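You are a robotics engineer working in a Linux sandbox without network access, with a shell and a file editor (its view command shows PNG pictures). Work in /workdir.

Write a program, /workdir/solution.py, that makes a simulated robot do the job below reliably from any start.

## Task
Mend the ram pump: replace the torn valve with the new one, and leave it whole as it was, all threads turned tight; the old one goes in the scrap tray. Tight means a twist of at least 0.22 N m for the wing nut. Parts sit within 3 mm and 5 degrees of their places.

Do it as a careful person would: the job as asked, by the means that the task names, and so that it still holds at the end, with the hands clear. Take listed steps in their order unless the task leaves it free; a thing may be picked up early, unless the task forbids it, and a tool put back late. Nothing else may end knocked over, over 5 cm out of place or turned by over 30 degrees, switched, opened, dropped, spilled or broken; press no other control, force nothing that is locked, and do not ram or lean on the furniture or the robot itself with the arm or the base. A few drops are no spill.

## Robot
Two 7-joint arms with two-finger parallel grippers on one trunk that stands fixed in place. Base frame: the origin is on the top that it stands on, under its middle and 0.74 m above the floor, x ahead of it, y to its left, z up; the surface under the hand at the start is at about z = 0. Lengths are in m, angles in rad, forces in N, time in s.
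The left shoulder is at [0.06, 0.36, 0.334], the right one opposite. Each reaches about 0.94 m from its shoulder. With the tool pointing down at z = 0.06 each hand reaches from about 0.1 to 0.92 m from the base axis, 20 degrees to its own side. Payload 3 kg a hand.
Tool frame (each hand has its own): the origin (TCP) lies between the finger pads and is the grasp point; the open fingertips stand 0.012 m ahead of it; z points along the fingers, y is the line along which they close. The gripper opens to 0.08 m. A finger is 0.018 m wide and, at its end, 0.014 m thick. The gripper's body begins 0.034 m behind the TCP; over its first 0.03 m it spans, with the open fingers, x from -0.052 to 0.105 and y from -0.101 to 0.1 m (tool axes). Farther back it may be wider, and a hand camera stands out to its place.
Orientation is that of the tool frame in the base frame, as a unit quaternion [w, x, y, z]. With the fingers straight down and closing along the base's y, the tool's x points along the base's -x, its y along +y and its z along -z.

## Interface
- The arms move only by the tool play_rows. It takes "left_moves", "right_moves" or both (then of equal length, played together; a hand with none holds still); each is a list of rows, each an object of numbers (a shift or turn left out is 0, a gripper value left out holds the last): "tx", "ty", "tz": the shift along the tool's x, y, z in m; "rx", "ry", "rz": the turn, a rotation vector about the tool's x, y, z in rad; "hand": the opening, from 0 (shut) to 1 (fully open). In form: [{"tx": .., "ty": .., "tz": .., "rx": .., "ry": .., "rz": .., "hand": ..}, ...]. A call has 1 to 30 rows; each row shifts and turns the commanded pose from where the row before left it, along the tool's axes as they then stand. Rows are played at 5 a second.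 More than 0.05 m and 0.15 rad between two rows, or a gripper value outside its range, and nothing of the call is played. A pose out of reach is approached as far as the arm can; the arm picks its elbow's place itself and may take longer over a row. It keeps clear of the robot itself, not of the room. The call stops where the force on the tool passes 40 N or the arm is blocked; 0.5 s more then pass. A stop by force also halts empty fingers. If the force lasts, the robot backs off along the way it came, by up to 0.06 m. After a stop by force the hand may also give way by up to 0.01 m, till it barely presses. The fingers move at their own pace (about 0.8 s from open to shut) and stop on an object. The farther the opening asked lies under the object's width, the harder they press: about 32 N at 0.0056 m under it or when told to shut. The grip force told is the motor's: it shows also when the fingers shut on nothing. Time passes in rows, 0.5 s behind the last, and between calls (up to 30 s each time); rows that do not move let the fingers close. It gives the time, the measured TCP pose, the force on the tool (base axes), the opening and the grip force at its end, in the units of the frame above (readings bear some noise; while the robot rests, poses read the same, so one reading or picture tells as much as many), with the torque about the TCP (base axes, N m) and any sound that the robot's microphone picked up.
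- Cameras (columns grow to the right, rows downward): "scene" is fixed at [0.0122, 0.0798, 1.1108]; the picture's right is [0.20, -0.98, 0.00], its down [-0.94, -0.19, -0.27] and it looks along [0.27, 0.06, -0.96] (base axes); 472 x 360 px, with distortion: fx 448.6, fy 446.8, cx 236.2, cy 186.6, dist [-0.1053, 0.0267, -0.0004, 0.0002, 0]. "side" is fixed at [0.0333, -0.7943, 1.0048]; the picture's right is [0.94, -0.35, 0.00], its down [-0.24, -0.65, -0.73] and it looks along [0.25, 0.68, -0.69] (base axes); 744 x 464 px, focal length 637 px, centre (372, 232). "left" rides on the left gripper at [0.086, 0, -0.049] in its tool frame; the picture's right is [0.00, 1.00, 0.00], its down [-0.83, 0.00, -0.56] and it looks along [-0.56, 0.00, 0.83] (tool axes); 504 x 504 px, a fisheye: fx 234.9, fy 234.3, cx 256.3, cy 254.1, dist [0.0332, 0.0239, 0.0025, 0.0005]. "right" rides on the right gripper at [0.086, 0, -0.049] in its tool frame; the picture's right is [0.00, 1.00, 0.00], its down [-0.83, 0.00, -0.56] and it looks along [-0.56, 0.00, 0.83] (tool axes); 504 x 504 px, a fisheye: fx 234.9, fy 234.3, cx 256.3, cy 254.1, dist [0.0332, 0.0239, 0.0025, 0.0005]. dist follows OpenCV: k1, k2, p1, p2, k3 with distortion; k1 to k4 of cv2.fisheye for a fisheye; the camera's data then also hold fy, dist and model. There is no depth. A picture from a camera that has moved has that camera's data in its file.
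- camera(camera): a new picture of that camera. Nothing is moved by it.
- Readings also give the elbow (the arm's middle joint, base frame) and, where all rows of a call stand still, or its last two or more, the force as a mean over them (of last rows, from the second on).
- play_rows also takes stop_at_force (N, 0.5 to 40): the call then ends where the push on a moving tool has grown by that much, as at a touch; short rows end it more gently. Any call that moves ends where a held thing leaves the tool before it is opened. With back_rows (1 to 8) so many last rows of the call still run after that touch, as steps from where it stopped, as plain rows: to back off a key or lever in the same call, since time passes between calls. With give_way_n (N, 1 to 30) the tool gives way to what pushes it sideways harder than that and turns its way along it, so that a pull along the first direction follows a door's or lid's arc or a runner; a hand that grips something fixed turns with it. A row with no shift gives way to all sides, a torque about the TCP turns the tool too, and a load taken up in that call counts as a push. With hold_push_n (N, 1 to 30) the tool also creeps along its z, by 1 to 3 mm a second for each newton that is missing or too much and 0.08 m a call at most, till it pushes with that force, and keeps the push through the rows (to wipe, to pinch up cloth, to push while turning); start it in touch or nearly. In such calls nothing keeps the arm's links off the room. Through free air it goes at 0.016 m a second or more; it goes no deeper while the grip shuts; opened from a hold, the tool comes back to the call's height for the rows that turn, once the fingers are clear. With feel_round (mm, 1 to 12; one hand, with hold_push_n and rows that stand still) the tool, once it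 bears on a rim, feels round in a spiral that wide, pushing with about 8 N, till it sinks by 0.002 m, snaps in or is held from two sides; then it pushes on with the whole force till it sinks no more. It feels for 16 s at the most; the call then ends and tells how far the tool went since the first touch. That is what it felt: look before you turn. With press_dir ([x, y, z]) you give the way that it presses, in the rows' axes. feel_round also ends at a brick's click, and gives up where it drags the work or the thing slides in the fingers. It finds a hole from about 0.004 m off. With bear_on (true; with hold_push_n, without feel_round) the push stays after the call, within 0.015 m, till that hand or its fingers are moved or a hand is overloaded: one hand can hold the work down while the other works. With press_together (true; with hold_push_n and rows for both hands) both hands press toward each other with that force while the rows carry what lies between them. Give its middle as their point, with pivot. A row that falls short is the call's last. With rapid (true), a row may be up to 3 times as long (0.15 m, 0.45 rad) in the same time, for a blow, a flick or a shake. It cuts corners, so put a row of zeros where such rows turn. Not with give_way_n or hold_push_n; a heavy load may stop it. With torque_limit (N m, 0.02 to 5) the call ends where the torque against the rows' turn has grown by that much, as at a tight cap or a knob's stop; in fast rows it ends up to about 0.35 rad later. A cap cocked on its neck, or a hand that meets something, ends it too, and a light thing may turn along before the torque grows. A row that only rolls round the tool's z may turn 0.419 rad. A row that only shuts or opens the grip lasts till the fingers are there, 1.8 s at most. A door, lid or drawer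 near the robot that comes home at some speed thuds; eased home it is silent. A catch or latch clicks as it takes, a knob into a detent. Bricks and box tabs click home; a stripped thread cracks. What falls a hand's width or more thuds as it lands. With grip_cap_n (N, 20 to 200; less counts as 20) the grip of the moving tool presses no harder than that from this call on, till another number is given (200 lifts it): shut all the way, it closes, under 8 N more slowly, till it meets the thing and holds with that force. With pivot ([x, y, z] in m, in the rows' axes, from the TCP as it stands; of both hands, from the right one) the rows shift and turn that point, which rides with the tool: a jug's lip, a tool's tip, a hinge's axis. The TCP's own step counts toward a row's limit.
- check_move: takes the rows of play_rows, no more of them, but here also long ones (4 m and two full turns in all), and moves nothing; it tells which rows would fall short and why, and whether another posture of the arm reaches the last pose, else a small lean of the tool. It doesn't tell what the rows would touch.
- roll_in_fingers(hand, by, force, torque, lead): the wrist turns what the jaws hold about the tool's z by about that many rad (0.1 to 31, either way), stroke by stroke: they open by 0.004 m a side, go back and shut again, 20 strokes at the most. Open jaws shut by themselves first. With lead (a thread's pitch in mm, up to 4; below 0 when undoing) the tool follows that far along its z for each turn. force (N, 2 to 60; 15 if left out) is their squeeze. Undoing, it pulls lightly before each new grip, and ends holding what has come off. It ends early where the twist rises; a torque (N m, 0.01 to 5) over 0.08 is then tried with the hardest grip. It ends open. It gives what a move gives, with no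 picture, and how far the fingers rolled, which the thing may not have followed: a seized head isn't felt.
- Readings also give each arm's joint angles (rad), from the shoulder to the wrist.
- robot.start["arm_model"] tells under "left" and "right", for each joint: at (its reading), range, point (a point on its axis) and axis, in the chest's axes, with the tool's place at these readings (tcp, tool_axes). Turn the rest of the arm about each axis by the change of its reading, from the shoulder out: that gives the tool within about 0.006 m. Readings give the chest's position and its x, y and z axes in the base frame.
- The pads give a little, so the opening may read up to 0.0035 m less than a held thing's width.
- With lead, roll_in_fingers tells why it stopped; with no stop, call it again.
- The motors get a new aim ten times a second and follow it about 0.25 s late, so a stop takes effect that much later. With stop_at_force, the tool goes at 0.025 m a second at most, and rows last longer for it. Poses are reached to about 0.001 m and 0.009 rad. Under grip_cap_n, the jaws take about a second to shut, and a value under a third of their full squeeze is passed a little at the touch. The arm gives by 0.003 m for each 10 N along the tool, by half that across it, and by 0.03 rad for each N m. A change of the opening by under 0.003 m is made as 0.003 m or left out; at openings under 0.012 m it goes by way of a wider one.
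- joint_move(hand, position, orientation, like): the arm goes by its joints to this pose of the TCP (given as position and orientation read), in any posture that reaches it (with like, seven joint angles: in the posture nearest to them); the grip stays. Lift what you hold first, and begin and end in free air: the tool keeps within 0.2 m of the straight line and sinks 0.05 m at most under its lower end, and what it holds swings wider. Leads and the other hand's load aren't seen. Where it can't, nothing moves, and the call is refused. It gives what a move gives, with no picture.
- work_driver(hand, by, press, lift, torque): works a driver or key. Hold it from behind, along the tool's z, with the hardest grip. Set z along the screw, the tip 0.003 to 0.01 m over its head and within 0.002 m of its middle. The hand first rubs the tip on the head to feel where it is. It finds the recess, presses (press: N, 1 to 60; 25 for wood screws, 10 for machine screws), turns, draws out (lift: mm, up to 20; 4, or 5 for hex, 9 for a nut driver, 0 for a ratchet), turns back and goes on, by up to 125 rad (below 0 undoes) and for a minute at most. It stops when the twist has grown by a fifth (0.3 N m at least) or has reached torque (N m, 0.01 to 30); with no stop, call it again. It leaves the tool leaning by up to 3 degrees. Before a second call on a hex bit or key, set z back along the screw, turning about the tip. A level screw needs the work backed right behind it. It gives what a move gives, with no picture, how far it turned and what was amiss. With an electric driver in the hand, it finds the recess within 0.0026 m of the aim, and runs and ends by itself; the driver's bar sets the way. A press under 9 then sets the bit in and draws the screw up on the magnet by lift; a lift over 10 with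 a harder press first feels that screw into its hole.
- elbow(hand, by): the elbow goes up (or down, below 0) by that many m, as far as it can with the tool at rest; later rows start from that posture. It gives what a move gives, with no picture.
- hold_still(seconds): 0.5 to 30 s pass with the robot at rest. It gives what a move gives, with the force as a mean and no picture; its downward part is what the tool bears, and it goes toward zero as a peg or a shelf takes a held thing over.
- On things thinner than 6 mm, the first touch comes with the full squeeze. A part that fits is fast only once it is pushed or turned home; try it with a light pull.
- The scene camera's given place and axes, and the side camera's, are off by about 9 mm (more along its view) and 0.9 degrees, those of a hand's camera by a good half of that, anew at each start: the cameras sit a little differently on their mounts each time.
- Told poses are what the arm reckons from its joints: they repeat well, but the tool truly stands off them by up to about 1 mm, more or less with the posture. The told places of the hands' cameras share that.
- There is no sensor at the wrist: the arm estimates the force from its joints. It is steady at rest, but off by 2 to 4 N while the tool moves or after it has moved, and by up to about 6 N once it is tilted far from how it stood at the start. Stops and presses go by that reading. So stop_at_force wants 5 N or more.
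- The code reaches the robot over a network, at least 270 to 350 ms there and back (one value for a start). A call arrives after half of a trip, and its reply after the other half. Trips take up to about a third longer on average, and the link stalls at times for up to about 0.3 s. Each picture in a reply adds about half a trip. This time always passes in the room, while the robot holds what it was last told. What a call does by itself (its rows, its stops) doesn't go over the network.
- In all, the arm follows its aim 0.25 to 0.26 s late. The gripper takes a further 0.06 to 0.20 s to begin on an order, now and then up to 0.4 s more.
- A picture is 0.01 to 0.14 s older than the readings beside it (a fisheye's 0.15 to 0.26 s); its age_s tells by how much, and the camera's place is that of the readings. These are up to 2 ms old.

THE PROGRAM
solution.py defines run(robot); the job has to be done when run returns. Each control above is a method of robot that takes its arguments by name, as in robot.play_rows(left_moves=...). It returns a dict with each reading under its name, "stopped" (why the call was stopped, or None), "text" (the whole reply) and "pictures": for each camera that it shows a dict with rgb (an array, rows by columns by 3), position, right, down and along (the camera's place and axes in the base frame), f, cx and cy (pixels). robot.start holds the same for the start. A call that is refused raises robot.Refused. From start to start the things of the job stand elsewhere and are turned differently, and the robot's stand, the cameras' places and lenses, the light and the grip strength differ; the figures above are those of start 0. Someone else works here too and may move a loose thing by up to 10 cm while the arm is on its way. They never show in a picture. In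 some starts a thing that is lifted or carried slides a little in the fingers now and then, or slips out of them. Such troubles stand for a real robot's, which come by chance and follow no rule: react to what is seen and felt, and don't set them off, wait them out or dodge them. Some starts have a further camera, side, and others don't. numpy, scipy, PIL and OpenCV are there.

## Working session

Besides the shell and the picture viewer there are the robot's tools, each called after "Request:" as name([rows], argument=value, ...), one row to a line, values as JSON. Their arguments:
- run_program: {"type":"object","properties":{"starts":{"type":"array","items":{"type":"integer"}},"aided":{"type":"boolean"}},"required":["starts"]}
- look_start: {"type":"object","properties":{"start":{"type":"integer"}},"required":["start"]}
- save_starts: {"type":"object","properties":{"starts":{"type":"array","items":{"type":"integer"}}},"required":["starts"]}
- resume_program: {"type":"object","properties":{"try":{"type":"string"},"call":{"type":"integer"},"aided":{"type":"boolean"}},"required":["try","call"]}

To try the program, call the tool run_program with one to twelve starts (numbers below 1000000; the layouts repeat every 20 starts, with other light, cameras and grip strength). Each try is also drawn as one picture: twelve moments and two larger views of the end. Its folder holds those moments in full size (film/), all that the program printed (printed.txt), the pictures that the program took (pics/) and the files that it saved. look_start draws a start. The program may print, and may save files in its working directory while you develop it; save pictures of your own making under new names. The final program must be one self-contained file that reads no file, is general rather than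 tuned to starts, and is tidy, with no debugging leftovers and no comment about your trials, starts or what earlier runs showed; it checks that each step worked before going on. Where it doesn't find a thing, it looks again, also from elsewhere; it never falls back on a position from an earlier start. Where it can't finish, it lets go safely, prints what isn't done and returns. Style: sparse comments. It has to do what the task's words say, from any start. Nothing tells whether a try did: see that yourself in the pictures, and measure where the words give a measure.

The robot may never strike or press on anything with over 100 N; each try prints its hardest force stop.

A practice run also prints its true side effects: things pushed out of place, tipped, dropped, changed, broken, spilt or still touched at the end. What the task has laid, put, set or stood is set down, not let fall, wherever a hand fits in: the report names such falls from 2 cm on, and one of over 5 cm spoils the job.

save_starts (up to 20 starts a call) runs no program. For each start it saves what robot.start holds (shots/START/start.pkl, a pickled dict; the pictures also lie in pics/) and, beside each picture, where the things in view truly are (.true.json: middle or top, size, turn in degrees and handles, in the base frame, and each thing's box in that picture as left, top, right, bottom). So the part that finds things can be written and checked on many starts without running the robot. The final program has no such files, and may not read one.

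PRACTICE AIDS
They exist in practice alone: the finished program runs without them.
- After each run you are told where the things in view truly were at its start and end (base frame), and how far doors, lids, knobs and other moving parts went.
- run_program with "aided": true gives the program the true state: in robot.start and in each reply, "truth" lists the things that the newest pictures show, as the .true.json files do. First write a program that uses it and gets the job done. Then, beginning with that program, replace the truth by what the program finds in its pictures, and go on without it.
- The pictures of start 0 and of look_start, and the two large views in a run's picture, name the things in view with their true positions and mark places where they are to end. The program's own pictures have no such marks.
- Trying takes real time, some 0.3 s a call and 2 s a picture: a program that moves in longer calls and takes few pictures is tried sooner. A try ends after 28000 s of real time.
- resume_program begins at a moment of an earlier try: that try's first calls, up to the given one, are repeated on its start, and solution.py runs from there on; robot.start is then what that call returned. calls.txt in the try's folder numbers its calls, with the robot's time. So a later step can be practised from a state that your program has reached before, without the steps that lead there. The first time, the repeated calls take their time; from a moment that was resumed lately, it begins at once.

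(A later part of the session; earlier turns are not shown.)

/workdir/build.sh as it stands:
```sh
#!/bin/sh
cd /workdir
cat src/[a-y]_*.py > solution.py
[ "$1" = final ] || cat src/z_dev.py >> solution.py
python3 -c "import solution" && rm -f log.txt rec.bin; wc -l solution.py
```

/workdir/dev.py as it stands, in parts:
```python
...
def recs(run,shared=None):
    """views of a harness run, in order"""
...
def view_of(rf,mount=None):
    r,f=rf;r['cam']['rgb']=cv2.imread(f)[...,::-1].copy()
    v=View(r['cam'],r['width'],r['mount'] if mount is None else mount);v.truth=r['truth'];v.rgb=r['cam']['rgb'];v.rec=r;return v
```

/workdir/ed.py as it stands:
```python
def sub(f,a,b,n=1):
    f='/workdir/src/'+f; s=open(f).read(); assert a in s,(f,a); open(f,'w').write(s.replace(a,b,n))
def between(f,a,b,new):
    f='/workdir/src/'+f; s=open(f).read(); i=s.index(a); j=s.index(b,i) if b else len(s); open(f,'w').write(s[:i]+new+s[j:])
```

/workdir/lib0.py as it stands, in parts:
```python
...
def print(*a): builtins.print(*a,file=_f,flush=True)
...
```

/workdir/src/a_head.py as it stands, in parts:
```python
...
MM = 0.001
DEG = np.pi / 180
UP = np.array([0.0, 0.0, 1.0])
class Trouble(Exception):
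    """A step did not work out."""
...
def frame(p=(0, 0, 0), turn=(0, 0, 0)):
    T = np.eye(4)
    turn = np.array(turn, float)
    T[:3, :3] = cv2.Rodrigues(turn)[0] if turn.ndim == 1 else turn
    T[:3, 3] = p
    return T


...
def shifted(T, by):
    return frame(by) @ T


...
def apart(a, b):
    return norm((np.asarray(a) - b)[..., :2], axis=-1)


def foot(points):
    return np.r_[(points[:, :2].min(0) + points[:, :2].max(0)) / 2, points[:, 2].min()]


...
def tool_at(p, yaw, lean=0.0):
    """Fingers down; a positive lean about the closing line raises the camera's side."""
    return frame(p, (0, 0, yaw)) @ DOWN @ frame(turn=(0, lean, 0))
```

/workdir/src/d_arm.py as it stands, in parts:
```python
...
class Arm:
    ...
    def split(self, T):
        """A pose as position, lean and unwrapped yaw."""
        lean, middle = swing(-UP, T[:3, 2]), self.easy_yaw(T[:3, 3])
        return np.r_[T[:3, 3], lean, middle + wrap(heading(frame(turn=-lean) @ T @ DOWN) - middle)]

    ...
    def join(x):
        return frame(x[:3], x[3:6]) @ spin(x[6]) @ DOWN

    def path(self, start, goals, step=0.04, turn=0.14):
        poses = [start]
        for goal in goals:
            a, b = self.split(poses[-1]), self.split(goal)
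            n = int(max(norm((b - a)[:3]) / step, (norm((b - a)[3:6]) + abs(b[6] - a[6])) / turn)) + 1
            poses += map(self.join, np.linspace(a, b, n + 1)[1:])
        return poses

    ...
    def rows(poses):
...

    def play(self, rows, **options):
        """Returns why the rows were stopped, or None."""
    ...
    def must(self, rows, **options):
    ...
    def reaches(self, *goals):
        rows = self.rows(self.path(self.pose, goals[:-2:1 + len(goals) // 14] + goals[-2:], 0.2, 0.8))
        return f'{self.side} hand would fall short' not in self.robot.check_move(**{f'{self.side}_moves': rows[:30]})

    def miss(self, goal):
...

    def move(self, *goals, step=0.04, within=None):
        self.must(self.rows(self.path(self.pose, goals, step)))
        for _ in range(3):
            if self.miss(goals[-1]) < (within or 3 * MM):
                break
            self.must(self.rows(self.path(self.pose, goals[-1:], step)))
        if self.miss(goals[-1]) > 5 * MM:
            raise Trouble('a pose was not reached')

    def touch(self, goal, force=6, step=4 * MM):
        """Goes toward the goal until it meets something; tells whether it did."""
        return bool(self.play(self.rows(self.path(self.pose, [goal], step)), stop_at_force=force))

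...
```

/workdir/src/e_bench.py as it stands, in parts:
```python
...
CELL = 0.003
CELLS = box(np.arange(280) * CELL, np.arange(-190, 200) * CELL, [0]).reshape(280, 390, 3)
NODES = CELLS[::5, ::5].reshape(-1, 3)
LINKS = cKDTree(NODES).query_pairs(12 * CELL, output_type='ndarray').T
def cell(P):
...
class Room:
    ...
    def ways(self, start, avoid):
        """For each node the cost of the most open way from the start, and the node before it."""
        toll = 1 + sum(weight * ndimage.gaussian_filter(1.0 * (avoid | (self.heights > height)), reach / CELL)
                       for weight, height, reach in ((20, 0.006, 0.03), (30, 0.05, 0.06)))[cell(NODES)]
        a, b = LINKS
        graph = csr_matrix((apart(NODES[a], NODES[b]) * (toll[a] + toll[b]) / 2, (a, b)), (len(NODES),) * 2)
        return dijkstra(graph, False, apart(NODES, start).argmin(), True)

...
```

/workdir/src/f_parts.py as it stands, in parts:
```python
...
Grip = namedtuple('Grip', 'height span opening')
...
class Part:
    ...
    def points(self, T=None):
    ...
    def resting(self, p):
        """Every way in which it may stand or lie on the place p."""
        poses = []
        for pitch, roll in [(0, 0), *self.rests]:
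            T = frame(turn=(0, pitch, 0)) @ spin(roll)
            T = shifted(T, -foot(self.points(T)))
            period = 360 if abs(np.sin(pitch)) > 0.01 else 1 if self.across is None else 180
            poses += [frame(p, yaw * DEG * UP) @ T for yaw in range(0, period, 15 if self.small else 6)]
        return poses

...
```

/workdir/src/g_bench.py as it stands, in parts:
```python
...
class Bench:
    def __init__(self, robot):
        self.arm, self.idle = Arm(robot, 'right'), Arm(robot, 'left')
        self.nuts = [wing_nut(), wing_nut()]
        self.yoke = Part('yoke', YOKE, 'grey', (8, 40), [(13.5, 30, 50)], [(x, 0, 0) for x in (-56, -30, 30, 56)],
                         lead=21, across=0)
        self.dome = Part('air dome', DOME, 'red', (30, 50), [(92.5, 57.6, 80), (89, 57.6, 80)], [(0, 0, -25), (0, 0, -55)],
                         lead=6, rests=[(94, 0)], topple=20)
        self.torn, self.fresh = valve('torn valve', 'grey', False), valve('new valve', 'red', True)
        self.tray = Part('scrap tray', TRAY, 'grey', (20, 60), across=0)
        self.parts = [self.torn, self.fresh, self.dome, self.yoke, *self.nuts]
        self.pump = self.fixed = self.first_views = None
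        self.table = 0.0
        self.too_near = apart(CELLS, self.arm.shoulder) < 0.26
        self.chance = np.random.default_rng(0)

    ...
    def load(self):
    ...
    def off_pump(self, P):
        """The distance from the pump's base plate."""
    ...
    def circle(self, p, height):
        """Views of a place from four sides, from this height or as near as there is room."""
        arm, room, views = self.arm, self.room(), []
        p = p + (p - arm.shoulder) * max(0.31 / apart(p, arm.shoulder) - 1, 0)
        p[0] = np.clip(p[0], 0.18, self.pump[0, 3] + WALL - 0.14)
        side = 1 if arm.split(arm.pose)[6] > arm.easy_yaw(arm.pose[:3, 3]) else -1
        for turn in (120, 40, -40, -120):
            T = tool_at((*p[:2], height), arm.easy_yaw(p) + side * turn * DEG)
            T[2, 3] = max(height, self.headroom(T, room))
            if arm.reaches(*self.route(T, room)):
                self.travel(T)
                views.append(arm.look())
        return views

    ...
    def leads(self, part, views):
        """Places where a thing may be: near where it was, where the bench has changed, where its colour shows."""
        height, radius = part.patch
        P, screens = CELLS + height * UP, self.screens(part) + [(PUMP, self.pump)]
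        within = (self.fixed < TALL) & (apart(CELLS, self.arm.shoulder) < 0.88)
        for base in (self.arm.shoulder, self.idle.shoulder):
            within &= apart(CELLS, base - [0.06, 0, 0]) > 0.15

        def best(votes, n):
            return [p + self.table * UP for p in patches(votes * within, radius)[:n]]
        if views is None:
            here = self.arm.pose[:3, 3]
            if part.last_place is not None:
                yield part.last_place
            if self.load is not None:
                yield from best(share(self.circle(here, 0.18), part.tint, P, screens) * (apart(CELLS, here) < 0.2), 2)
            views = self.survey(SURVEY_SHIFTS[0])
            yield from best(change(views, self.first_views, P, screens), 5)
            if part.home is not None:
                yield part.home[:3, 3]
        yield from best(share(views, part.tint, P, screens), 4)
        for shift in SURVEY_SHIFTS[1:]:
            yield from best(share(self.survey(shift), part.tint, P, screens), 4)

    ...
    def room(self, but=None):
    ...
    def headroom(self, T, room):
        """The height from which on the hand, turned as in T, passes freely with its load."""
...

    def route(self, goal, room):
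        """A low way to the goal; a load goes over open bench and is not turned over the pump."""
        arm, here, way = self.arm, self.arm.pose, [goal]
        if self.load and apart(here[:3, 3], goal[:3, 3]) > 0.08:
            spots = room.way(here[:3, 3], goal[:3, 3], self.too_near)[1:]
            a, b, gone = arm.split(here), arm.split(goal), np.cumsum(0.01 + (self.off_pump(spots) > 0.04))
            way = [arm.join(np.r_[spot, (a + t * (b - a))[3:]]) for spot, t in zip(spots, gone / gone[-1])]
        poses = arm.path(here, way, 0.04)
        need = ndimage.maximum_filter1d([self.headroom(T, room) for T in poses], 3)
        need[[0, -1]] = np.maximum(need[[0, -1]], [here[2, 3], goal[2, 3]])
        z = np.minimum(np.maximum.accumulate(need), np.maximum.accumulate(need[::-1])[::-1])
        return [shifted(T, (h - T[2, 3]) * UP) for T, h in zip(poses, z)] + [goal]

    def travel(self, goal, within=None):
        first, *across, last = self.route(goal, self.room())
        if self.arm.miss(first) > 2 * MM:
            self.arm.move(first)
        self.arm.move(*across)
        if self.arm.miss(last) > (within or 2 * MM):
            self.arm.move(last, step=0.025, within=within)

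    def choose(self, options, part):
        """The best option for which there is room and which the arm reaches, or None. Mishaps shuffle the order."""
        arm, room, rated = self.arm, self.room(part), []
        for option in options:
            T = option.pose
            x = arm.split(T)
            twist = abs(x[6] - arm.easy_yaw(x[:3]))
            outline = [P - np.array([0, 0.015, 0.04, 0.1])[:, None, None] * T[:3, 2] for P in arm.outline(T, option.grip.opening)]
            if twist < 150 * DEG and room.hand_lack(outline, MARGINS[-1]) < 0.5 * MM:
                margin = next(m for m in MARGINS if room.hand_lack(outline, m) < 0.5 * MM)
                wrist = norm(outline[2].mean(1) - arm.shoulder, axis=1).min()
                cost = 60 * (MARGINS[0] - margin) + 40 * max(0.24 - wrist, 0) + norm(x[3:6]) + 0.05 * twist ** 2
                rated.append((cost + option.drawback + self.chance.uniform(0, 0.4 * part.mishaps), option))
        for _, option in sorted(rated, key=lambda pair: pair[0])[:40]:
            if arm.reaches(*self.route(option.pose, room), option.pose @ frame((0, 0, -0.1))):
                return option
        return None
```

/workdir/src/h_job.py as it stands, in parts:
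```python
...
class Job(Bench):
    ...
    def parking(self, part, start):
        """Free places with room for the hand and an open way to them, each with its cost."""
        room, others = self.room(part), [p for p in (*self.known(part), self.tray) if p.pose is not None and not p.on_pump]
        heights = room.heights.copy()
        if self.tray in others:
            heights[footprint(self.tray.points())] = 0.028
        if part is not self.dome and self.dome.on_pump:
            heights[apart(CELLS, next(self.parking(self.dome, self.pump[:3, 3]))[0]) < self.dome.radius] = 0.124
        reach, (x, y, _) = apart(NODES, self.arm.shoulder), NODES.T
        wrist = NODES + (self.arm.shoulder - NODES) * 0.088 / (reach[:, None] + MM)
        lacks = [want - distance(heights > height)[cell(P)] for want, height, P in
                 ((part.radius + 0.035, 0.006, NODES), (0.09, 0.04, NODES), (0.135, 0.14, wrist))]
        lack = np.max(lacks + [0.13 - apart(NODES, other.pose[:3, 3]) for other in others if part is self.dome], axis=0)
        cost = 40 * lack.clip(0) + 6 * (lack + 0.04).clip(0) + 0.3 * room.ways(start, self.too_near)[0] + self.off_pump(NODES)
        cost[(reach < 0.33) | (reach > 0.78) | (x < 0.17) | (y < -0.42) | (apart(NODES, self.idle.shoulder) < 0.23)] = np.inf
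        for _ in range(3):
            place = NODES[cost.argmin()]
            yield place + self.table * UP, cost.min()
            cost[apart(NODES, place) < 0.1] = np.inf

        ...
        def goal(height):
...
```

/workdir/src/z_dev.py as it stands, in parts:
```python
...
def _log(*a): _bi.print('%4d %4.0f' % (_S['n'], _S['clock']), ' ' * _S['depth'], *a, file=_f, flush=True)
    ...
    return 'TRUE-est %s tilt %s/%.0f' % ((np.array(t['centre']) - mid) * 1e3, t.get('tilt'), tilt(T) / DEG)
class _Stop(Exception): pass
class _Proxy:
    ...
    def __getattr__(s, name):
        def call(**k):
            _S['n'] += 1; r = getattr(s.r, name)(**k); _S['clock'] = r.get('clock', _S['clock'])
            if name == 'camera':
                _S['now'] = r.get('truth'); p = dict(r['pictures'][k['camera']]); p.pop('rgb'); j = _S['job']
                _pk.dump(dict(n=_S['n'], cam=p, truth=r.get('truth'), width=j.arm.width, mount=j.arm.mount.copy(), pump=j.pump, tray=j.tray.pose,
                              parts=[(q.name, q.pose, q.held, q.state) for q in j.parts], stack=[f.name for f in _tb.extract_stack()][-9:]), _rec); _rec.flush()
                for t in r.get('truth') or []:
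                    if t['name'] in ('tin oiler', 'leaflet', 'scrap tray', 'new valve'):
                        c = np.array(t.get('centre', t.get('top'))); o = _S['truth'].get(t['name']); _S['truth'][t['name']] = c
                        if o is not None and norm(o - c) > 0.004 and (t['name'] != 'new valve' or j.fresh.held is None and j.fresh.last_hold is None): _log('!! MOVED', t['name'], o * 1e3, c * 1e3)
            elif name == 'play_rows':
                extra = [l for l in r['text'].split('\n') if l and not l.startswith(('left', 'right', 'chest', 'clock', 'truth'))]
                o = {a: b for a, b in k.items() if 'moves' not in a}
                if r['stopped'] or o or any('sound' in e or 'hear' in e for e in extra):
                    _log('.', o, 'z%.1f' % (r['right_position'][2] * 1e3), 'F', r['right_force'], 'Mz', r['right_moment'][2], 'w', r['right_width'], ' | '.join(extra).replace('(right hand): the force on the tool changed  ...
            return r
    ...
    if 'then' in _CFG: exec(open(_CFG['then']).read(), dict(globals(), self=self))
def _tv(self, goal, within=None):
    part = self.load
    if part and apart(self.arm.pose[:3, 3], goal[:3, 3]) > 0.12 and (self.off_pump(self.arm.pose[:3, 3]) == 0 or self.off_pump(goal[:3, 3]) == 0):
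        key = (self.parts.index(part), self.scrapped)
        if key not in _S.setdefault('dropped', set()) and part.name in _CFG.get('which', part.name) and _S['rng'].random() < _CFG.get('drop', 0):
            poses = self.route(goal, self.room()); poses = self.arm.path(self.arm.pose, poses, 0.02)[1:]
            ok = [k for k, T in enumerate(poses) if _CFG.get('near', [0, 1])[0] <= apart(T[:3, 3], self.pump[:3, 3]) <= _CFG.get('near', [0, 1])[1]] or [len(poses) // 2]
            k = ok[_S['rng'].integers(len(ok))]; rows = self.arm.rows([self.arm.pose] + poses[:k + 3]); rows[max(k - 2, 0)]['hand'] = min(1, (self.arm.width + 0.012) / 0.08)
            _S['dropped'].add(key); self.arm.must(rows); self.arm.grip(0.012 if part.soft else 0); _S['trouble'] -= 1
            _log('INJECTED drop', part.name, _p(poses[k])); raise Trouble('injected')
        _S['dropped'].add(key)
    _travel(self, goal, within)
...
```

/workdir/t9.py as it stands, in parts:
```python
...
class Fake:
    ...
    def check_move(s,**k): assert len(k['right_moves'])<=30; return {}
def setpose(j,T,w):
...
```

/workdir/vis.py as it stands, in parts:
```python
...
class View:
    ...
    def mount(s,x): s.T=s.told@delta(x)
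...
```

Request:
run_program(starts=[1,3,4,6,9,10], aided=true)

```text
start 1: the program ran to its end; ended at 835 s after 558 calls; force stops 0; side effects: ram valve torn is still touched; picture: runs/020_start1/film.png
truly, at the start (base frame, m): new valve middle [0.264, -0.103, 0.011], turned 59.0 degrees; air dome middle [0.37, 0.07, 0.132], turned -90.0 degrees; yoke bar middle [0.37, 0.07, 0.187], turned -90.0 degrees; wing nut middle [0.37, 0.125, 0.202], turned -90.0 degrees; wing nut middle [0.37, 0.015, 0.202], turned -90.0 degrees; ram scrap top [0.405, -0.276, 0.004], turned -103.0 degrees; leaflet middle [0.611, 0.37, 0.133], turned -105.0 degrees; tin oiler middle [0.5, -0.13, 0.088], turned -86.0 degrees
truly, at the end (base frame, m): new valve middle [0.264, -0.103, 0.011], turned 59.0 degrees; air dome middle [0.211, 0.18, 0.062], turned -25.0 degrees; yoke bar middle [0.691, -0.269, 0.005], turned -150.0 degrees; wing nut middle [0.301, 0.345, 0.011], turned -180.0 degrees; wing nut middle [0.225, -0.028, 0.011], turned -43.0 degrees; torn valve middle [0.369, 0.071, 0.357], turned -89.0 degrees; ram scrap top [0.405, -0.276, 0.004], turned -103.0 degrees; tin oiler middle [0.5, -0.13, 0.088], turned -86.0 degrees
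Trying again: there is no room for the hand at the scrap tray
Trying again: there is no room for the hand at the scrap tray
Trying again: there is no room for the hand at the scrap tray
Trying again: there is no room for the hand at the scrap tray
Trying again: there is no room for the hand at the scrap tray
Trying again: there is no room for the hand at the scrap tray
Trying again: there is no room for the hand at the scrap tray
Trying again: there is no room for the hand at the scrap tray

start 3: the program ran to its end; ended at 672 s after 466 calls; force stops 1, the hardest at 40 N; side effects: ram valve torn is still touched; picture: runs/020_start3/film.png
truly, at the start (base frame, m): new valve middle [0.142, 0.106, 0.011], turned 94.0 degrees; air dome middle [0.32, 0.17, 0.132], turned -90.0 degrees; yoke bar middle [0.32, 0.17, 0.187], turned -90.0 degrees; wing nut middle [0.32, 0.225, 0.202], turned -90.0 degrees; wing nut middle [0.32, 0.115, 0.202], turned -90.0 degrees; ram scrap top [0.26, -0.091, 0.004], turned -62.0 degrees; leaflet middle [0.505, 0.364, 0.133], turned -86.0 degrees
truly, at the end (base frame, m): new valve middle [0.142, 0.106, 0.011], turned 94.0 degrees; air dome middle [0.465, -0.269, 0.062], turned -85.0 degrees; yoke bar middle [0.66, -0.09, 0.005], turned -150.0 degrees; wing nut middle [0.645, -0.3, 0.011], turned 105.0 degrees; wing nut middle [0.63, -0.194, 0.011], turned -45.0 degrees; torn valve middle [0.32, 0.169, 0.325], turned -90.0 degrees; ram scrap top [0.26, -0.091, 0.004], turned -62.0 degrees; leaflet middle [0.505, 0.364, 0.133], turned -86.0 degrees; tin oiler middle [0.45, -0.03, 0.088], turned -86.0 degrees; scrap tray middle [0.26, -0.091, 0.014], turned -62.0 degrees
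Trying again: a move was stopped: stopped in row 7 (right hand): the force on the tool passed its limit at 40 N (the readings are from after the stop); the commanded pose is now the measured one
Trying again: there is no room for the hand at the scrap tray
Trying again: there is no room for the hand at the scrap tray
Trying again: there is no room for the hand at the scrap tray
Trying again: there is no room for the hand at the scrap tray
Trying again: there is no room for the hand at the scrap tray
Trying again: there is no room for the hand at the scrap tray
Trying again: there is no room for the hand at the scrap tray

start 4: the program ran to its end; ended at 628 s after 424 calls; force stops 0; side effects: ram valve torn is still touched; picture: runs/020_start4/film.png
truly, at the start (base frame, m): new valve middle [0.206, 0.055, 0.011], turned -102.0 degrees; air dome middle [0.32, 0.07, 0.132], turned -90.0 degrees; yoke bar middle [0.32, 0.07, 0.187], turned -90.0 degrees; wing nut middle [0.32, 0.125, 0.202], turned -90.0 degrees; wing nut middle [0.32, 0.015, 0.202], turned -90.0 degrees; ram scrap top [0.116, -0.146, 0.004], turned -34.0 degrees; leaflet middle [0.607, 0.356, 0.133], turned -96.0 degrees; tin oiler middle [0.45, -0.13, 0.088], turned -86.0 degrees
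truly, at the end (base frame, m): new valve middle [0.206, 0.055, 0.011], turned -102.0 degrees; air dome middle [0.3, 0.375, 0.062], turned -25.0 degrees; yoke bar middle [0.644, -0.24, 0.005], turned -150.0 degrees; wing nut middle [0.419, -0.3, 0.011], turned 151.0 degrees; wing nut middle [0.57, -0.33, 0.011], turned 136.0 degrees; torn valve middle [0.32, 0.069, 0.352], turned -83.0 degrees; ram scrap top [0.116, -0.146, 0.004], turned -34.0 degrees; tin oiler middle [0.45, -0.13, 0.088], turned -86.0 degrees
Trying again: there is no room for the hand at the scrap tray
Trying again: there is no room for the hand at the scrap tray
Trying again: there is no room for the hand at the scrap tray
Trying again: there is no room for the hand at the scrap tray
Trying again: there is no room for the hand at the scrap tray
Trying again: there is no room for the hand at the scrap tray
Trying again: there is no room for the hand at the scrap tray
Trying again: there is no room for the hand at the scrap tray

start 6: the program ran to its end; ended at 716 s after 496 calls; force stops 0; side effects: ram valve torn is still touched; picture: runs/020_start6/film.png
truly, at the start (base frame, m): new valve middle [0.285, -0.195, 0.011], turned -20.0 degrees; air dome middle [0.37, 0.12, 0.132], turned -90.0 degrees; yoke bar middle [0.37, 0.12, 0.187], turned -90.0 degrees; wing nut middle [0.37, 0.175, 0.202], turned -90.0 degrees; wing nut middle [0.37, 0.065, 0.202], turned -90.0 degrees; ram scrap top [0.431, -0.223, 0.004], turned -118.0 degrees; tin oiler middle [0.5, -0.08, 0.088], turned -86.0 degrees; scrap tray middle [0.431, -0.223, 0.014], turned -118.0 degrees
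truly, at the end (base frame, m): new valve middle [0.285, -0.195, 0.011], turned -20.0 degrees; air dome middle [0.21, 0.18, 0.062], turned -88.0 degrees; yoke bar middle [0.66, -0.405, 0.005], turned -135.0 degrees; wing nut middle [0.3, 0.375, 0.011], turned 179.0 degrees; wing nut middle [0.645, 0.135, 0.011], turned 180.0 degrees; torn valve middle [0.37, 0.12, 0.325], turned -86.0 degrees; ram scrap top [0.431, -0.223, 0.004], turned -118.0 degrees; tin oiler middle [0.5, -0.08, 0.088], turned -86.0 degrees
Trying again: a move was stopped: stopped in row 15 (right hand): the held thing left the tool; the commanded pose is now the measured one
Trying again: there is no room for the hand at the scrap tray
Trying again: there is no room for the hand at the scrap tray
Trying again: there is no room for the hand at the scrap tray
Trying again: there is no room for the hand at the scrap tray
Trying again: there is no room for the hand at the scrap tray
Trying again: there is no room for the hand at the scrap tray
Trying again: there is no room for the hand at the scrap tray

start 9: the program ran to its end; ended at 639 s after 427 calls; force stops 0; side effects: ram valve torn is still touched; picture: runs/020_start9/film.png
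truly, at the start (base frame, m): new valve middle [0.401, -0.044, 0.011], turned -125.0 degrees; air dome middle [0.27, 0.07, 0.132], turned -90.0 degrees; yoke bar middle [0.27, 0.07, 0.187], turned -90.0 degrees; wing nut middle [0.27, 0.125, 0.202], turned -90.0 degrees; wing nut middle [0.27, 0.015, 0.202], turned -90.0 degrees; ram scrap top [0.2, -0.259, 0.004], turned -121.0 degrees; leaflet middle [0.454, 0.436, 0.133], turned -93.0 degrees
truly, at the end (base frame, m): new valve middle [0.401, -0.044, 0.011], turned -125.0 degrees; air dome middle [0.489, 0.12, 0.062], turned -54.0 degrees; yoke bar middle [0.6, 0.045, 0.005], turned -165.0 degrees; wing nut middle [0.539, -0.329, 0.011], turned 135.0 degrees; wing nut middle [0.45, -0.404, 0.011], turned 134.0 degrees; torn valve middle [0.27, 0.07, 0.354], turned -90.0 degrees; ram scrap top [0.2, -0.259, 0.004], turned -121.0 degrees; tin oiler middle [0.4, -0.13, 0.088], turned -86.0 degrees
Trying again: there is no room for the hand at the scrap tray
Trying again: there is no room for the hand at the scrap tray
Trying again: there is no room for the hand at the scrap tray
Trying again: there is no room for the hand at the scrap tray
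Trying again: there is no room for the hand at the scrap tray
Trying again: there is no room for the hand at the scrap tray
Trying again: there is no room for the hand at the scrap tray
Trying again: there is no room for the hand at the scrap tray

start 10: the program ran to its end; ended at 672 s after 454 calls; force stops 0; side effects: ram valve torn is still touched; picture: runs/020_start10/film.png
truly, at the start (base frame, m): new valve middle [0.107, 0.118, 0.011], turned -169.0 degrees; air dome middle [0.27, 0.12, 0.132], turned -90.0 degrees; yoke bar middle [0.27, 0.12, 0.187], turned -90.0 degrees; wing nut middle [0.27, 0.175, 0.202], turned -90.0 degrees; wing nut middle [0.27, 0.065, 0.202], turned -90.0 degrees; ram scrap top [0.262, -0.15, 0.004], turned -61.0 degrees; leaflet middle [0.472, 0.393, 0.133], turned -78.0 degrees; tin oiler middle [0.4, -0.08, 0.088], turned -86.0 degrees
truly, at the end (base frame, m): new valve middle [0.107, 0.118, 0.011], turned -169.0 degrees; air dome middle [0.587, -0.228, 0.062], turned -115.0 degrees; yoke bar middle [0.45, -0.285, 0.005], turned -105.0 degrees; wing nut middle [0.404, -0.375, 0.011], turned 136.0 degrees; wing nut middle [0.51, -0.42, 0.011], turned -60.0 degrees; torn valve middle [0.27, 0.12, 0.355], turned -90.0 degrees; ram scrap top [0.262, -0.15, 0.004], turned -61.0 degrees; tin oiler middle [0.4, -0.08, 0.088], turned -86.0 degrees; leaflet middle [0.472, 0.393, 0.133], turned -78.0 degrees; scrap tray middle [0.262, -0.15, 0.014], turned -61.0 degrees
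Trying again: there is no room for the hand at the scrap tray
Trying again: there is no room for the hand at the scrap tray
Trying again: there is no room for the hand at the scrap tray
Trying again: there is no room for the hand at the scrap tray
Trying again: there is no room for the hand at the scrap tray
Trying again: there is no room for the hand at the scrap tray
Trying again: there is no room for the hand at the scrap tray
Trying again: there is no room for the hand at the scrap tray
```

```bash
cd /workdir && grep -E "locate|hunt" runs/020_start{1,3}/log.txt | cut -d: -f2| cut -c1-150 | head -14; grep -B3 -A14 "TROUBLE.*40 N" runs/020_start3/log.txt | cut -c1-210; grep -A22 "TROUBLE.*left the" runs/020_start6/log.txt | cut -c1-190
```

```text
  35   55  > hunt new valve
  52   79   locate True q0.85 at (263.6 -103.3 0.1 y-0 t1.8) TRUE-est [0.5 0.6 0. ] tilt 0/2
  52   79  hunt (263.6 -103.3 -0.5 y-0 t0.0) astray TRUE-est [0.4 0.3 0.6] tilt 0/0
  52   79  > hunt scrap tray
  69  102   locate False q0.42 at (377.0 125.6 -22.8 y90 t3.5) 
  90  127   locate False q0.29 at (405.2 -300.1 -28.3 y86 t1.7) TRUE-est [-0.2 23.7 28.4] tilt 0/2
 109  154   locate False q0.19 at (596.9 190.8 -25.6 y165 t2.0) 
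 139  205   locate False q0.17 at (71.3 -541.5 -27.2 y90 t0.9) 
 159  228   locate False q0.29 at (405.2 -299.9 -27.7 y86 t2.1) TRUE-est [-0.2 23.4 27.7] tilt 0/2
 192  275   locate True q0.49 at (377.8 126.8 -26.0 y89 t5.0) 
 192  275  hunt (378.2 124.6 -0.5 y90 t0.0) astray 
  34   47  > hunt new valve
  51   70   locate True q0.84 at (142.2 105.4 0.6 y-0 t0.2) TRUE-est [-0.2  0.6 -0.5] tilt 0/0
  51   70  hunt (142.3 105.4 -0.1 y-0 t0.0) astray TRUE-est [-0.3  0.6  0.2] tilt 0/0
 206  283  > park wing nut
 207  283   choose [ 644.7 -150.2   14.5    0.     0.3   -0.    30. ] open 56 db 1.8
 211  291   . {} z213.8 F [-1.4, 3.2, -1.2] Mz 0.02 w 0.0394 stops so far: 1, the hardest at 40 N | stopped in row 7 (right hand): the force on the tool passed its limit at 40 N (the readings are from after the
 211  291   !! TROUBLE in park : a move was stopped: stopped in row 7 (right hand): the force on the tool passed its limit at 40 N (the readings are from after the | q0.69 tool (305.0 111.6 213.6 y-39 t179.1) w
 211  291  > recover 
 212  293   . {'stop_at_force': 15} z243.4 F [-0.7, -0.4, -2.4] Mz -0.13 w 0.0394 stops so far: 1, the hardest at 40 N
 214  294   check_hold held(-1.0 -0.1 14.6 lean 0.3 0.1) q0.74 alt 0.76 held(-2.2 -0.0 14.8 lean 2.8 -0.0) ok w39.4 TRUE-est [-0.7 -0.2 -0. ] tilt 2/1
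 214  294  > park wing nut
 215  294   choose [ 644.  -300.2   14.5    0.    -0.     0.    15. ] open 56 db 1.6
 221  308   check_hold held(-0.7 -0.1 14.6 lean 0.4 0.1) q0.68 alt 0.68 held(-1.9 -0.0 15.0 lean 1.0 0.1) ok w39.4 TRUE-est [-0.3  0.9 -0.1] tilt 1/0
 222  311   . {'stop_at_force': 6} z18.7 F [-1.2, 0.0, 0.6] Mz 0.06 w 0.0394 stops so far: 1, the hardest at 40 N
 223  313   . {'stop_at_force': 6} z15.1 F [-1.7, 1.2, 1.5] Mz -0.02 w 0.0394 stops so far: 1, the hardest at 40 N | stopped in row 8 TOUCH
 227  317   confirm wing nut q0.65 TRUE-est [-0.3  0.1  0.6] tilt 0/0
 227  317  park (645.3 -300.1 -0.1 y105 t0.0)
 227  317  > take_off wing nut
 232  326   see_nut h0.10 y-131.8 q0.69 TRUE-est [-0.3  0.7 -0.5] tilt 0/0
 241  341   . {'torque_limit': 1.2} z207.3 F [1.1, 0.8, 0.4] Mz -0.05 w 0.0253 stops so far: 1, the hardest at 40 N
 243  343   wrench False y-72.1 Mz -0.11
 398  574   !! TROUBLE in park : a move was stopped: stopped in row 15 (right hand): the held thing left the tool; the commanded pose is now the measured one | q0.70 tool (209.0 179.9 128.2 
 398  574  > recover 
 400  577  > hunt air dome
 430  622   locate True q0.67 at (226.5 147.7 0.0 y-1 t0.0) TRUE-est [-0.5  0.2 -0. ] tilt 0/0
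 430  622  hunt (226.5 147.8 -0.0 y-1 t0.0) astray TRUE-est [-0.5  0.2  0. ] tilt 0/0
 430  622  > pick_up air dome
 431  622   choose [226.5 147.8  92.5   0.    0.   -0.  120. ] open 80 db 0.0
 436  632   confirm air dome q0.66 TRUE-est [-0.7  0.4  0. ] tilt 0/0
 439  635   confirm air dome q0.64 TRUE-est [-0.2 -0.2  0. ] tilt 0/0
 440  640   . {'stop_at_force': 8} z91.6 F [1.5, 0.3, 2.3] Mz -0.12 w 0.0798 
 444  645   close_on w57.7 g25 F[1.7 0.8 0.6]
 447  648   check_hold held(0.0 0.3 92.4 lean 0.4 -0.2) q0.64 alt 0.64 held(-0.3 0.5 91.6 lean 0.7 -0.3) ok w57.7 TRUE-est [-0.5 -0.3 -0.2] tilt 0/0
 447  648  > park air dome
 448  648   choose [210.2 180.6  92.4  -0.4  -0.1   0.   75. ] open 80 db 0.3
 453  654   check_hold held(-0.0 0.3 92.4 lean 0.5 -0.2) q0.64 alt 0.64 held(-0.2 0.2 91.8 lean 0.5 -0.2) ok w57.7 TRUE-est [-0.4  0.3 -0.1] tilt 0/0
 454  658   . {'stop_at_force': 6} z96.8 F [1.1, -1.3, -2.6] Mz 0.12 w 0.0577 
 455  660   . {'stop_at_force': 6} z93.0 F [0.7, -1.1, -1.9] Mz -0.01 w 0.0577 stopped in row 9 TOUCH
 459  664   confirm air dome q0.59 TRUE-est [-0.1  0.   0. ] tilt 0/0
 459  664  park (210.1 180.0 -0.0 y-46 t0.0)
 459  664  > take_off torn valve
 467  677   . {'stop_at_force': 8} z89.1 F [0.8, -0.1, 1.3] Mz 0.07 w 0.0358 
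 472  683   close_on w14.3 g26 F[0.5 0.3 1. ]
 475  686   check_hold held(0.2 0.0 19.7 lean -0.4 -0.1) q0.41 alt 0.42 held(-0.0 -0.2 19.1 lean 1.2 0.0) CROOKED w15.1 TRUE-est [-0.3 -0.2 -0.2] tilt 0/0
```

```bash
cd /workdir && grep -nE "^ *(20[3-9]|21[0-6])\b" runs/020_start3/calls.txt | cut -c1-260; cat > t14.py <<'E'
from t9 import *
def restore(run,n,start):
    d=pickle.load(open(f'runs/{run}/state_{n}.pkl','rb')); j=Job(Fake(start))
    j.pump,j.fixed,j.table,j.scrapped=d['pump'],d['fixed'].astype(float),d['table'],d['scrapped']; j.arm.mount[:]=d['mount']
    for q,s in zip(j.parts+[j.tray],d['parts']):
        for k in s: setattr(q,k,s[k])
        q.grip=s['grip'] and Grip(*s['grip'])
    return j
if __name__=='__main__':
    j=restore('020_start3',206,3); v=view_of([r for r in recs('020_start3') if r[0]['n']==206][0]); setpose(j,v.tool,v.width)
    print(j.arm.split(v.tool)*np.r_[1e3,1e3,1e3,[1/DEG]*4])
    for T in j.route(tool_at((.6447,-.1502,.0445),30*DEG),j.room())[:16]: print(j.arm.split(T)[[0,1,2,6]]*[1e3,1e3,1e3,1/DEG],end=' ')
E
python3 t14.py
```

```text
203:203 280.4 s play_rows
204:204 282.0 s play_rows
205:205 283.0 s play_rows
206:206 283.3 s camera
207:207 284.3 s check_move
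208:208 285.3 s play_rows
209:209 287.7 s play_rows
210:210 288.7 s play_rows
211:211 290.8 s play_rows
212:212 293.2 s play_rows
213:213 294.2 s play_rows
214:214 294.5 s camera
215:215 295.4 s check_move
216:216 296.5 s play_rows
[320. 224. 232.  -0.  -0.   0. 201.]
[320. 224. 270. 201.] [290. 224. 270. 201.] [260. 224. 270. 201.] [245. 224. 270. 201.] [230. 224. 270. 201.] [214. 224. 270. 195.] [199. 224. 270. 189.] [184. 209. 270. 183.] [169. 179. 270. 177.] [169. 164. 270. 171.] [169. 149. 270. 165.] [169. 119. 270. 159.] [183.  89. 270. 154.] [198.  59. 270. 148.] [213.  44. 270. 142.] [228.  30. 307. 142.] 
```

```bash
cd /workdir && python3 - <<'E'
from ed import *
sub('f_parts.py',"            T = shifted(T, -foot(self.points(T)))\n","            T = shifted(T, -foot(self.points(T))) if pitch else T\n")
between('d_arm.py',"    def move(self","    def touch(",'''    def move(self, *goals, step=0.04, within=3 * MM):
        poses = self.path(self.pose, goals, step)
        for stretch in (poses[k:k + 31] for k in range(0, len(poses) - 1, 30)):
            self.must(self.rows(stretch))
            if self.miss(stretch[-1]) > 0.015:
                raise Trouble('the arm fell short of its way')
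        for _ in range(3):
            if self.miss(goals[-1]) < within:
                break
            self.must(self.rows(self.path(self.pose, goals[-1:], step)))
        if self.miss(goals[-1]) > 5 * MM:
            raise Trouble('a pose was not reached')

''')
sub('g_bench.py',"def travel(self, goal, within=None):","def travel(self, goal, within=2 * MM):")
sub('g_bench.py',"> (within or 2 * MM):","> within:")
sub('z_dev.py',"def _tv(self, goal, within=None):","def _tv(self, goal, within=2 * MM):")
sub('z_dev.py',"if r['stopped'] or o or any('sound' in e or 'hear' in e for e in extra):","extra = [e for e in extra if not e.startswith('stops so far')]\n                if r['stopped'] or o or any('sound' in e or 'hear' in e or 'short' in e for e in extra):")
sub('z_dev.py',"class _Stop(Exception): pass","print = lambda *a: _log('PRINT', *a) if not str(a[0]).startswith('Trying') else None\nclass _Stop(Exception): pass")
E
cat > then.py <<'E'
arm=self.arm; self.too_near=apart(CELLS,arm.shoulder)<0.26
poses=self.route(tool_at((.6447,-.1502,.0445),30*DEG),self.room())
_log(arm.reaches(*poses))
_log(arm.robot.check_move(right_moves=arm.rows([arm.pose]+poses[:25]))['text'][:600])
_log(arm.robot.check_move(right_moves=arm.rows([arm.pose]+poses[:25])).keys())
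arm.move(poses[0]); arm.play(arm.rows(poses[:20])); _log(arm.state['text'][:500], arm.state.keys())
raise _Stop()
E
./build.sh; echo '{"state":"/workdir/runs/020_start3/state_206.pkl","then":"/workdir/then.py"}' > cfg.json
```

```text
1521 solution.py
```

Request:
resume_program(try="020_start3", call=206)

```text
start 3: the program ran to its end; ended at 288 s after 5 calls; force stops 0; side effects: ram nut1 is still touched; picture: runs/021_start3/film.png
truly, at the start (base frame, m): new valve middle [0.142, 0.106, 0.011], turned 94.0 degrees; air dome middle [0.32, 0.17, 0.132], turned -90.0 degrees; yoke bar middle [0.32, 0.17, 0.187], turned -90.0 degrees; wing nut middle [0.32, 0.225, 0.202], turned -90.0 degrees; wing nut middle [0.32, 0.115, 0.202], turned -90.0 degrees; ram scrap top [0.26, -0.091, 0.004], turned -62.0 degrees; leaflet middle [0.505, 0.364, 0.133], turned -86.0 degrees
truly, at the end (base frame, m): new valve middle [0.142, 0.106, 0.011], turned 94.0 degrees; air dome middle [0.32, 0.17, 0.132], turned -90.0 degrees; yoke bar middle [0.32, 0.17, 0.187], turned -90.0 degrees; wing nut middle [0.18, 0.202, 0.266], turned -88.0 degrees; wing nut middle [0.32, 0.115, 0.202], turned -90.0 degrees; ram scrap top [0.26, -0.091, 0.004], turned -62.0 degrees; leaflet middle [0.505, 0.364, 0.133], turned -86.0 degrees; scrap tray middle [0.26, -0.091, 0.014], turned -62.0 degrees; tin oiler middle [0.45, -0.03, 0.088], turned -86.0 degrees
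```

```bash
cd /workdir && cut -c1-700 runs/021*/log.txt
```

```text
 207    0  True
 208    0  right hand would fall short: row 9 (row 9: the arm would meet the other arm; short by 0.027 m and 0.087 rad; another posture of the arm reaches the last pose)
 209    0  dict_keys(['stopped', 'text', 'right hand would fall short', 'pictures'])
 211  288  clock: 287.9
left_position: [0.3595, 0.6, 0.4991]
left_orientation: [-0.001, 0.001, 1.0, -0.001]
left_force: [0.6, -0.1, 0.4]
left_moment: [-0.04, 0.2, 0.29]
left_width: 0.0801
left_grip_force: 0.0
left_joint angles: [-0.339, -0.562, -0.248, 2.169, -0.131, 1.524, -0.545]
left_elbow: [-0.042, 0.3459, 0.6439]
right_position: [0.1814, 0.2023, 0.2706]
right_orientation: [0.0, 1.0, 0.02, 0.001]
right_force: [2.0, 0.8, -0.8]
right_moment: [-0.11, 0.23, 0.0]
right_width: 0.0394
right_grip_force: 37.7
r dict_keys(['stopped', 'text', 'clock', 'left_position', 'left_orientation', 'left_force', 'left_moment', 'left_width', 'left_grip_force', 'left_joint angles', 'left_elbow', 'right_position', 'right_orientation', 'right_force', 'right_moment', 'right_width', 'right_grip_force', 'right_joint angles', 'right_elbow', 'right hand out of reach, approached as far as the arm can', "right joints allow a turn about the tool's z of", 'chest position', 'chest axes', 'pictures'])
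 211  288  STOPPED by harness
 211  288  END cpu 0
```

```bash
cd /workdir && python3 - <<'E'
from ed import *
between('g_bench.py',"    def route(self","    def choose(",'''    def open_way(self, goal, room):
        """A way over open bench; the hand does not turn over the pump."""
        arm, here = self.arm, self.arm.pose
        spots = np.vstack([room.way(here[:3, 3], goal[:3, 3], self.too_near)[1:-1], goal[:3, 3]])
        a, b, gone = arm.split(here), arm.split(goal), np.cumsum(0.01 + (self.off_pump(spots) > 0.04))
        return [arm.join(np.r_[spot, (a + t * (b - a))[3:]]) for spot, t in zip(spots, gone / gone[-1])]

    def route(self, goal, room, *then):
        """A low way to the goal that the arm can follow, or None. A load rather takes the open way."""
        here, ways = self.arm.pose, [[goal]]
        if apart(here[:3, 3], goal[:3, 3]) > 0.08:
            ways.insert(0 if self.load else 1, self.open_way(goal, room))
        for way in ways:
            poses = self.arm.path(here, way, 0.04)
            need = ndimage.maximum_filter1d([self.headroom(T, room) for T in poses], 3)
            need[[0, -1]] = np.maximum(need[[0, -1]], [here[2, 3], goal[2, 3]])
            z = np.minimum(np.maximum.accumulate(need), np.maximum.accumulate(need[::-1])[::-1])
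            poses = [shifted(T, (h - T[2, 3]) * UP) for T, h in zip(poses, z)] + [goal]
            if self.arm.reaches(*poses, *then):
                return poses
        return None

    def follow(self, poses, within=2 * MM):
        if poses is None:
            raise Trouble('the arm finds no way')
        first, *across, last = poses
        if self.arm.miss(first) > 2 * MM:
            self.arm.move(first)
        self.arm.move(*across)
        if self.arm.miss(last) > within:
            self.arm.move(last, step=0.025, within=within)

    def travel(self, goal, within=2 * MM):
        self.follow(self.route(goal, self.room()), within)

''')
sub('g_bench.py',"""            if arm.reaches(*self.route(T, room)):
                self.travel(T)
""","""            poses = self.route(T, room)
            if poses:
                self.follow(poses)
""")
sub('g_bench.py',"if arm.reaches(*self.route(option.pose, room), option.pose @ frame((0, 0, -0.1))):","if self.route(option.pose, room, option.pose @ frame((0, 0, -0.1))):")
sub('g_bench.py',"self.too_near = apart(CELLS, self.arm.shoulder) < 0.26","self.too_near = np.minimum(apart(CELLS, self.arm.shoulder), apart(CELLS, self.idle.shoulder)) < 0.25")
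sub('g_bench.py',"""        for base in (self.arm.shoulder, self.idle.shoulder):
            within &=""","""        within &= (self.off_pump(CELLS) > 0.02) | (part is not self.tray)
        for base in (self.arm.shoulder, self.idle.shoulder):
            within &=""")
between('e_bench.py',"        toll = 1 + sum(","        a, b = LINKS",'''        crowding = (weight * ndimage.gaussian_filter(1.0 * mask, reach / CELL) for weight, mask, reach in
                    ((20, self.heights > 0.006, 0.03), (30, self.heights > 0.05, 0.06), (100, avoid, 0.01)))
        toll = 1 + sum(crowding)[cell(NODES)]
''')
sub('d_arm.py',"goals[:-2:1 + len(goals) // 14] + goals[-2:], 0.2, 0.8))","goals[:-3:1 + len(goals) // 22] + goals[-3:], 0.4, 1))")
sub('h_job.py',"(apart(NODES, self.idle.shoulder) < 0.23)","self.too_near[cell(NODES)]")
sub('z_dev.py',"poses = self.route(goal, self.room()); poses","poses = self.route(goal, self.room()) or [goal]; poses")
E
./build.sh; echo '{"troubles":5}' > cfg.json; python3 t9.py
```

```text
1538 solution.py
019_start1 [13. 34.] -90 rank rank 0 z229, 0 z229, 0 z228, 0 z198, 0 z187, fresh 0 3s
019_start2 [13. 34.] -90 rank rank 0 z269, 0 z269, 0 z248, 0 z269, 0 z187, fresh 0 2s
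019_start3 [12. 33.] -90 rank rank 0 z269, 0 z269, 0 z269, 0 z248, 0 z248, fresh 2 3s
019_start4 [14. 34.] -90 rank rank 0 z229, 0 z229, 0 z269, 0 z198, 30 z190, fresh 2 3s
019_start6 [12. 33.] -90 rank rank 0 z229, 0 z229, 0 z228, 0 z198, 0 z187, fresh 0 3s
019_start9 [14. 34.] -90 rank rank 0 z269, 0 z229, 0 z228, 0 z199, 30 z264, fresh 2 3s
019_start10 [13. 33.] -90 rank rank 0 z269, 0 z269, 0 z228, 0 z199, 15 z266, fresh 2 2s
019_start11 [12. 33.] -90 rank rank 0 z269, 0 z229, 0 z228, 0 z198, 24 z195, fresh 2 3s
```

Request:
run_program(starts=[1,3,4,6,9,10], aided=true)

```text
start 1: the program ran to its end; ended at 1475 s after 1035 calls; force stops 0; side effects: none; picture: runs/022_start1/film.png
truly, at the start (base frame, m): new valve middle [0.264, -0.103, 0.011], turned 59.0 degrees; air dome middle [0.37, 0.07, 0.132], turned -90.0 degrees; yoke bar middle [0.37, 0.07, 0.187], turned -90.0 degrees; wing nut middle [0.37, 0.125, 0.202], turned -90.0 degrees; wing nut middle [0.37, 0.015, 0.202], turned -90.0 degrees; ram scrap top [0.405, -0.276, 0.004], turned -103.0 degrees; leaflet middle [0.611, 0.37, 0.133], turned -105.0 degrees; tin oiler middle [0.5, -0.13, 0.088], turned -86.0 degrees
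truly, at the end (base frame, m): new valve middle [0.37, 0.069, 0.081], turned 40.0 degrees; air dome middle [0.37, 0.07, 0.132], turned -89.0 degrees; yoke bar middle [0.37, 0.07, 0.187], turned -90.0 degrees; wing nut middle [0.19, 0.108, 0.008], turned 60.0 degrees; wing nut middle [0.37, 0.015, 0.203], turned 96.0 degrees; torn valve middle [0.405, -0.277, 0.015], turned -109.0 degrees; ram scrap top [0.405, -0.276, 0.004], turned -103.0 degrees; tin oiler middle [0.5, -0.13, 0.088], turned -86.0 degrees; leaflet middle [0.611, 0.37, 0.133], turned -105.0 degrees

start 3: the program ran to its end; ended at 1645 s after 1207 calls; force stops 0; side effects: none; picture: runs/022_start3/film.png
truly, at the start (base frame, m): new valve middle [0.142, 0.106, 0.011], turned 94.0 degrees; air dome middle [0.32, 0.17, 0.132], turned -90.0 degrees; yoke bar middle [0.32, 0.17, 0.187], turned -90.0 degrees; wing nut middle [0.32, 0.225, 0.202], turned -90.0 degrees; wing nut middle [0.32, 0.115, 0.202], turned -90.0 degrees; ram scrap top [0.26, -0.091, 0.004], turned -62.0 degrees; leaflet middle [0.505, 0.364, 0.133], turned -86.0 degrees
truly, at the end (base frame, m): new valve middle [0.32, 0.17, 0.081], turned 161.0 degrees; air dome middle [0.32, 0.17, 0.132], turned -91.0 degrees; yoke bar middle [0.32, 0.17, 0.187], turned -90.0 degrees; wing nut middle [0.32, 0.225, 0.203], turned -86.0 degrees; wing nut middle [0.32, 0.115, 0.202], turned -144.0 degrees; torn valve middle [0.261, -0.091, 0.015], turned -113.0 degrees; ram scrap top [0.259, -0.091, 0.004], turned -62.0 degrees; leaflet middle [0.505, 0.364, 0.133], turned -86.0 degrees; tin oiler middle [0.45, -0.03, 0.088], turned -86.0 degrees; scrap tray middle [0.259, -0.091, 0.014], turned -62.0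 degrees

start 4: the program ran to its end; ended at 4127 s after 3371 calls; force stops 0; side effects: ram valve is still touched; picture: runs/022_start4/film.png
truly, at the start (base frame, m): new valve middle [0.206, 0.055, 0.011], turned -102.0 degrees; air dome middle [0.32, 0.07, 0.132], turned -90.0 degrees; yoke bar middle [0.32, 0.07, 0.187], turned -90.0 degrees; wing nut middle [0.32, 0.125, 0.202], turned -90.0 degrees; wing nut middle [0.32, 0.015, 0.202], turned -90.0 degrees; ram scrap top [0.116, -0.146, 0.004], turned -34.0 degrees; leaflet middle [0.607, 0.356, 0.133], turned -96.0 degrees; tin oiler middle [0.45, -0.13, 0.088], turned -86.0 degrees
truly, at the end (base frame, m): new valve middle [0.195, -0.048, 0.014], turned 76.0 degrees; air dome middle [0.389, -0.301, 0.062], turned -86.0 degrees; yoke bar middle [0.345, 0.359, 0.005], turned -60.0 degrees; wing nut middle [0.314, -0.151, 0.011], turned 133.0 degrees; wing nut middle [0.567, -0.332, 0.011], turned 137.0 degrees; torn valve middle [0.115, -0.149, 0.015], turned -115.0 degrees; ram scrap top [0.116, -0.146, 0.004], turned -34.0 degrees; scrap tray middle [0.116, -0.146, 0.014], turned -34.0 degrees; tin oiler middle [0.45, -0.13, 0.088], turned -86.0 degrees

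start 6: the program ran to its end; ended at 331 s after 252 calls; force stops 0; side effects: none; picture: runs/022_start6/film.png
truly, at the start (base frame, m): new valve middle [0.285, -0.195, 0.011], turned -20.0 degrees; air dome middle [0.37, 0.12, 0.132], turned -90.0 degrees; yoke bar middle [0.37, 0.12, 0.187], turned -90.0 degrees; wing nut middle [0.37, 0.175, 0.202], turned -90.0 degrees; wing nut middle [0.37, 0.065, 0.202], turned -90.0 degrees; ram scrap top [0.431, -0.223, 0.004], turned -118.0 degrees; tin oiler middle [0.5, -0.08, 0.088], turned -86.0 degrees; scrap tray middle [0.431, -0.223, 0.014], turned -118.0 degrees
truly, at the end (base frame, m): new valve middle [0.285, -0.195, 0.011], turned -20.0 degrees; air dome middle [0.37, 0.12, 0.132], turned -90.0 degrees; yoke bar middle [0.37, 0.12, 0.187], turned -90.0 degrees; wing nut middle [0.37, 0.175, 0.202], turned -90.0 degrees; wing nut middle [0.37, 0.065, 0.202], turned -90.0 degrees; ram scrap top [0.431, -0.223, 0.004], turned -118.0 degrees; leaflet middle [0.641, 0.446, 0.133], turned -100.0 degrees; tin oiler middle [0.5, -0.08, 0.088], turned -86.0 degrees

start 9: the program ran to its end; ended at 913 s after 621 calls; force stops 0; side effects: none; picture: runs/022_start9/film.png
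truly, at the start (base frame, m): new valve middle [0.401, -0.044, 0.011], turned -125.0 degrees; air dome middle [0.27, 0.07, 0.132], turned -90.0 degrees; yoke bar middle [0.27, 0.07, 0.187], turned -90.0 degrees; wing nut middle [0.27, 0.125, 0.202], turned -90.0 degrees; wing nut middle [0.27, 0.015, 0.202], turned -90.0 degrees; ram scrap top [0.2, -0.259, 0.004], turned -121.0 degrees; leaflet middle [0.454, 0.436, 0.133], turned -93.0 degrees
truly, at the end (base frame, m): new valve middle [0.401, -0.044, 0.011], turned -125.0 degrees; air dome middle [0.27, 0.07, 0.132], turned -90.0 degrees; yoke bar middle [0.27, 0.07, 0.187], turned -90.0 degrees; wing nut middle [0.389, -0.3, 0.011], turned 150.0 degrees; wing nut middle [0.431, -0.408, 0.008], turned -61.0 degrees; ram scrap top [0.2, -0.259, 0.004], turned -121.0 degrees; tin oiler middle [0.4, -0.13, 0.088], turned -86.0 degrees; scrap tray middle [0.2, -0.259, 0.014], turned -121.0 degrees

start 10: the program ran to its end; ended at 431 s after 283 calls; force stops 0; side effects: none; picture: runs/022_start10/film.png
truly, at the start (base frame, m): new valve middle [0.107, 0.118, 0.011], turned -169.0 degrees; air dome middle [0.27, 0.12, 0.132], turned -90.0 degrees; yoke bar middle [0.27, 0.12, 0.187], turned -90.0 degrees; wing nut middle [0.27, 0.175, 0.202], turned -90.0 degrees; wing nut middle [0.27, 0.065, 0.202], turned -90.0 degrees; ram scrap top [0.262, -0.15, 0.004], turned -61.0 degrees; leaflet middle [0.472, 0.393, 0.133], turned -78.0 degrees; tin oiler middle [0.4, -0.08, 0.088], turned -86.0 degrees
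truly, at the end (base frame, m): new valve middle [0.107, 0.118, 0.011], turned -169.0 degrees; air dome middle [0.27, 0.12, 0.132], turned -90.0 degrees; yoke bar middle [0.27, 0.12, 0.187], turned -90.0 degrees; wing nut middle [0.27, 0.175, 0.202], turned -90.0 degrees; wing nut middle [0.27, 0.065, 0.202], turned -90.0 degrees; ram scrap top [0.262, -0.15, 0.004], turned -61.0 degrees; leaflet middle [0.472, 0.393, 0.133], turned -78.0 degrees
```

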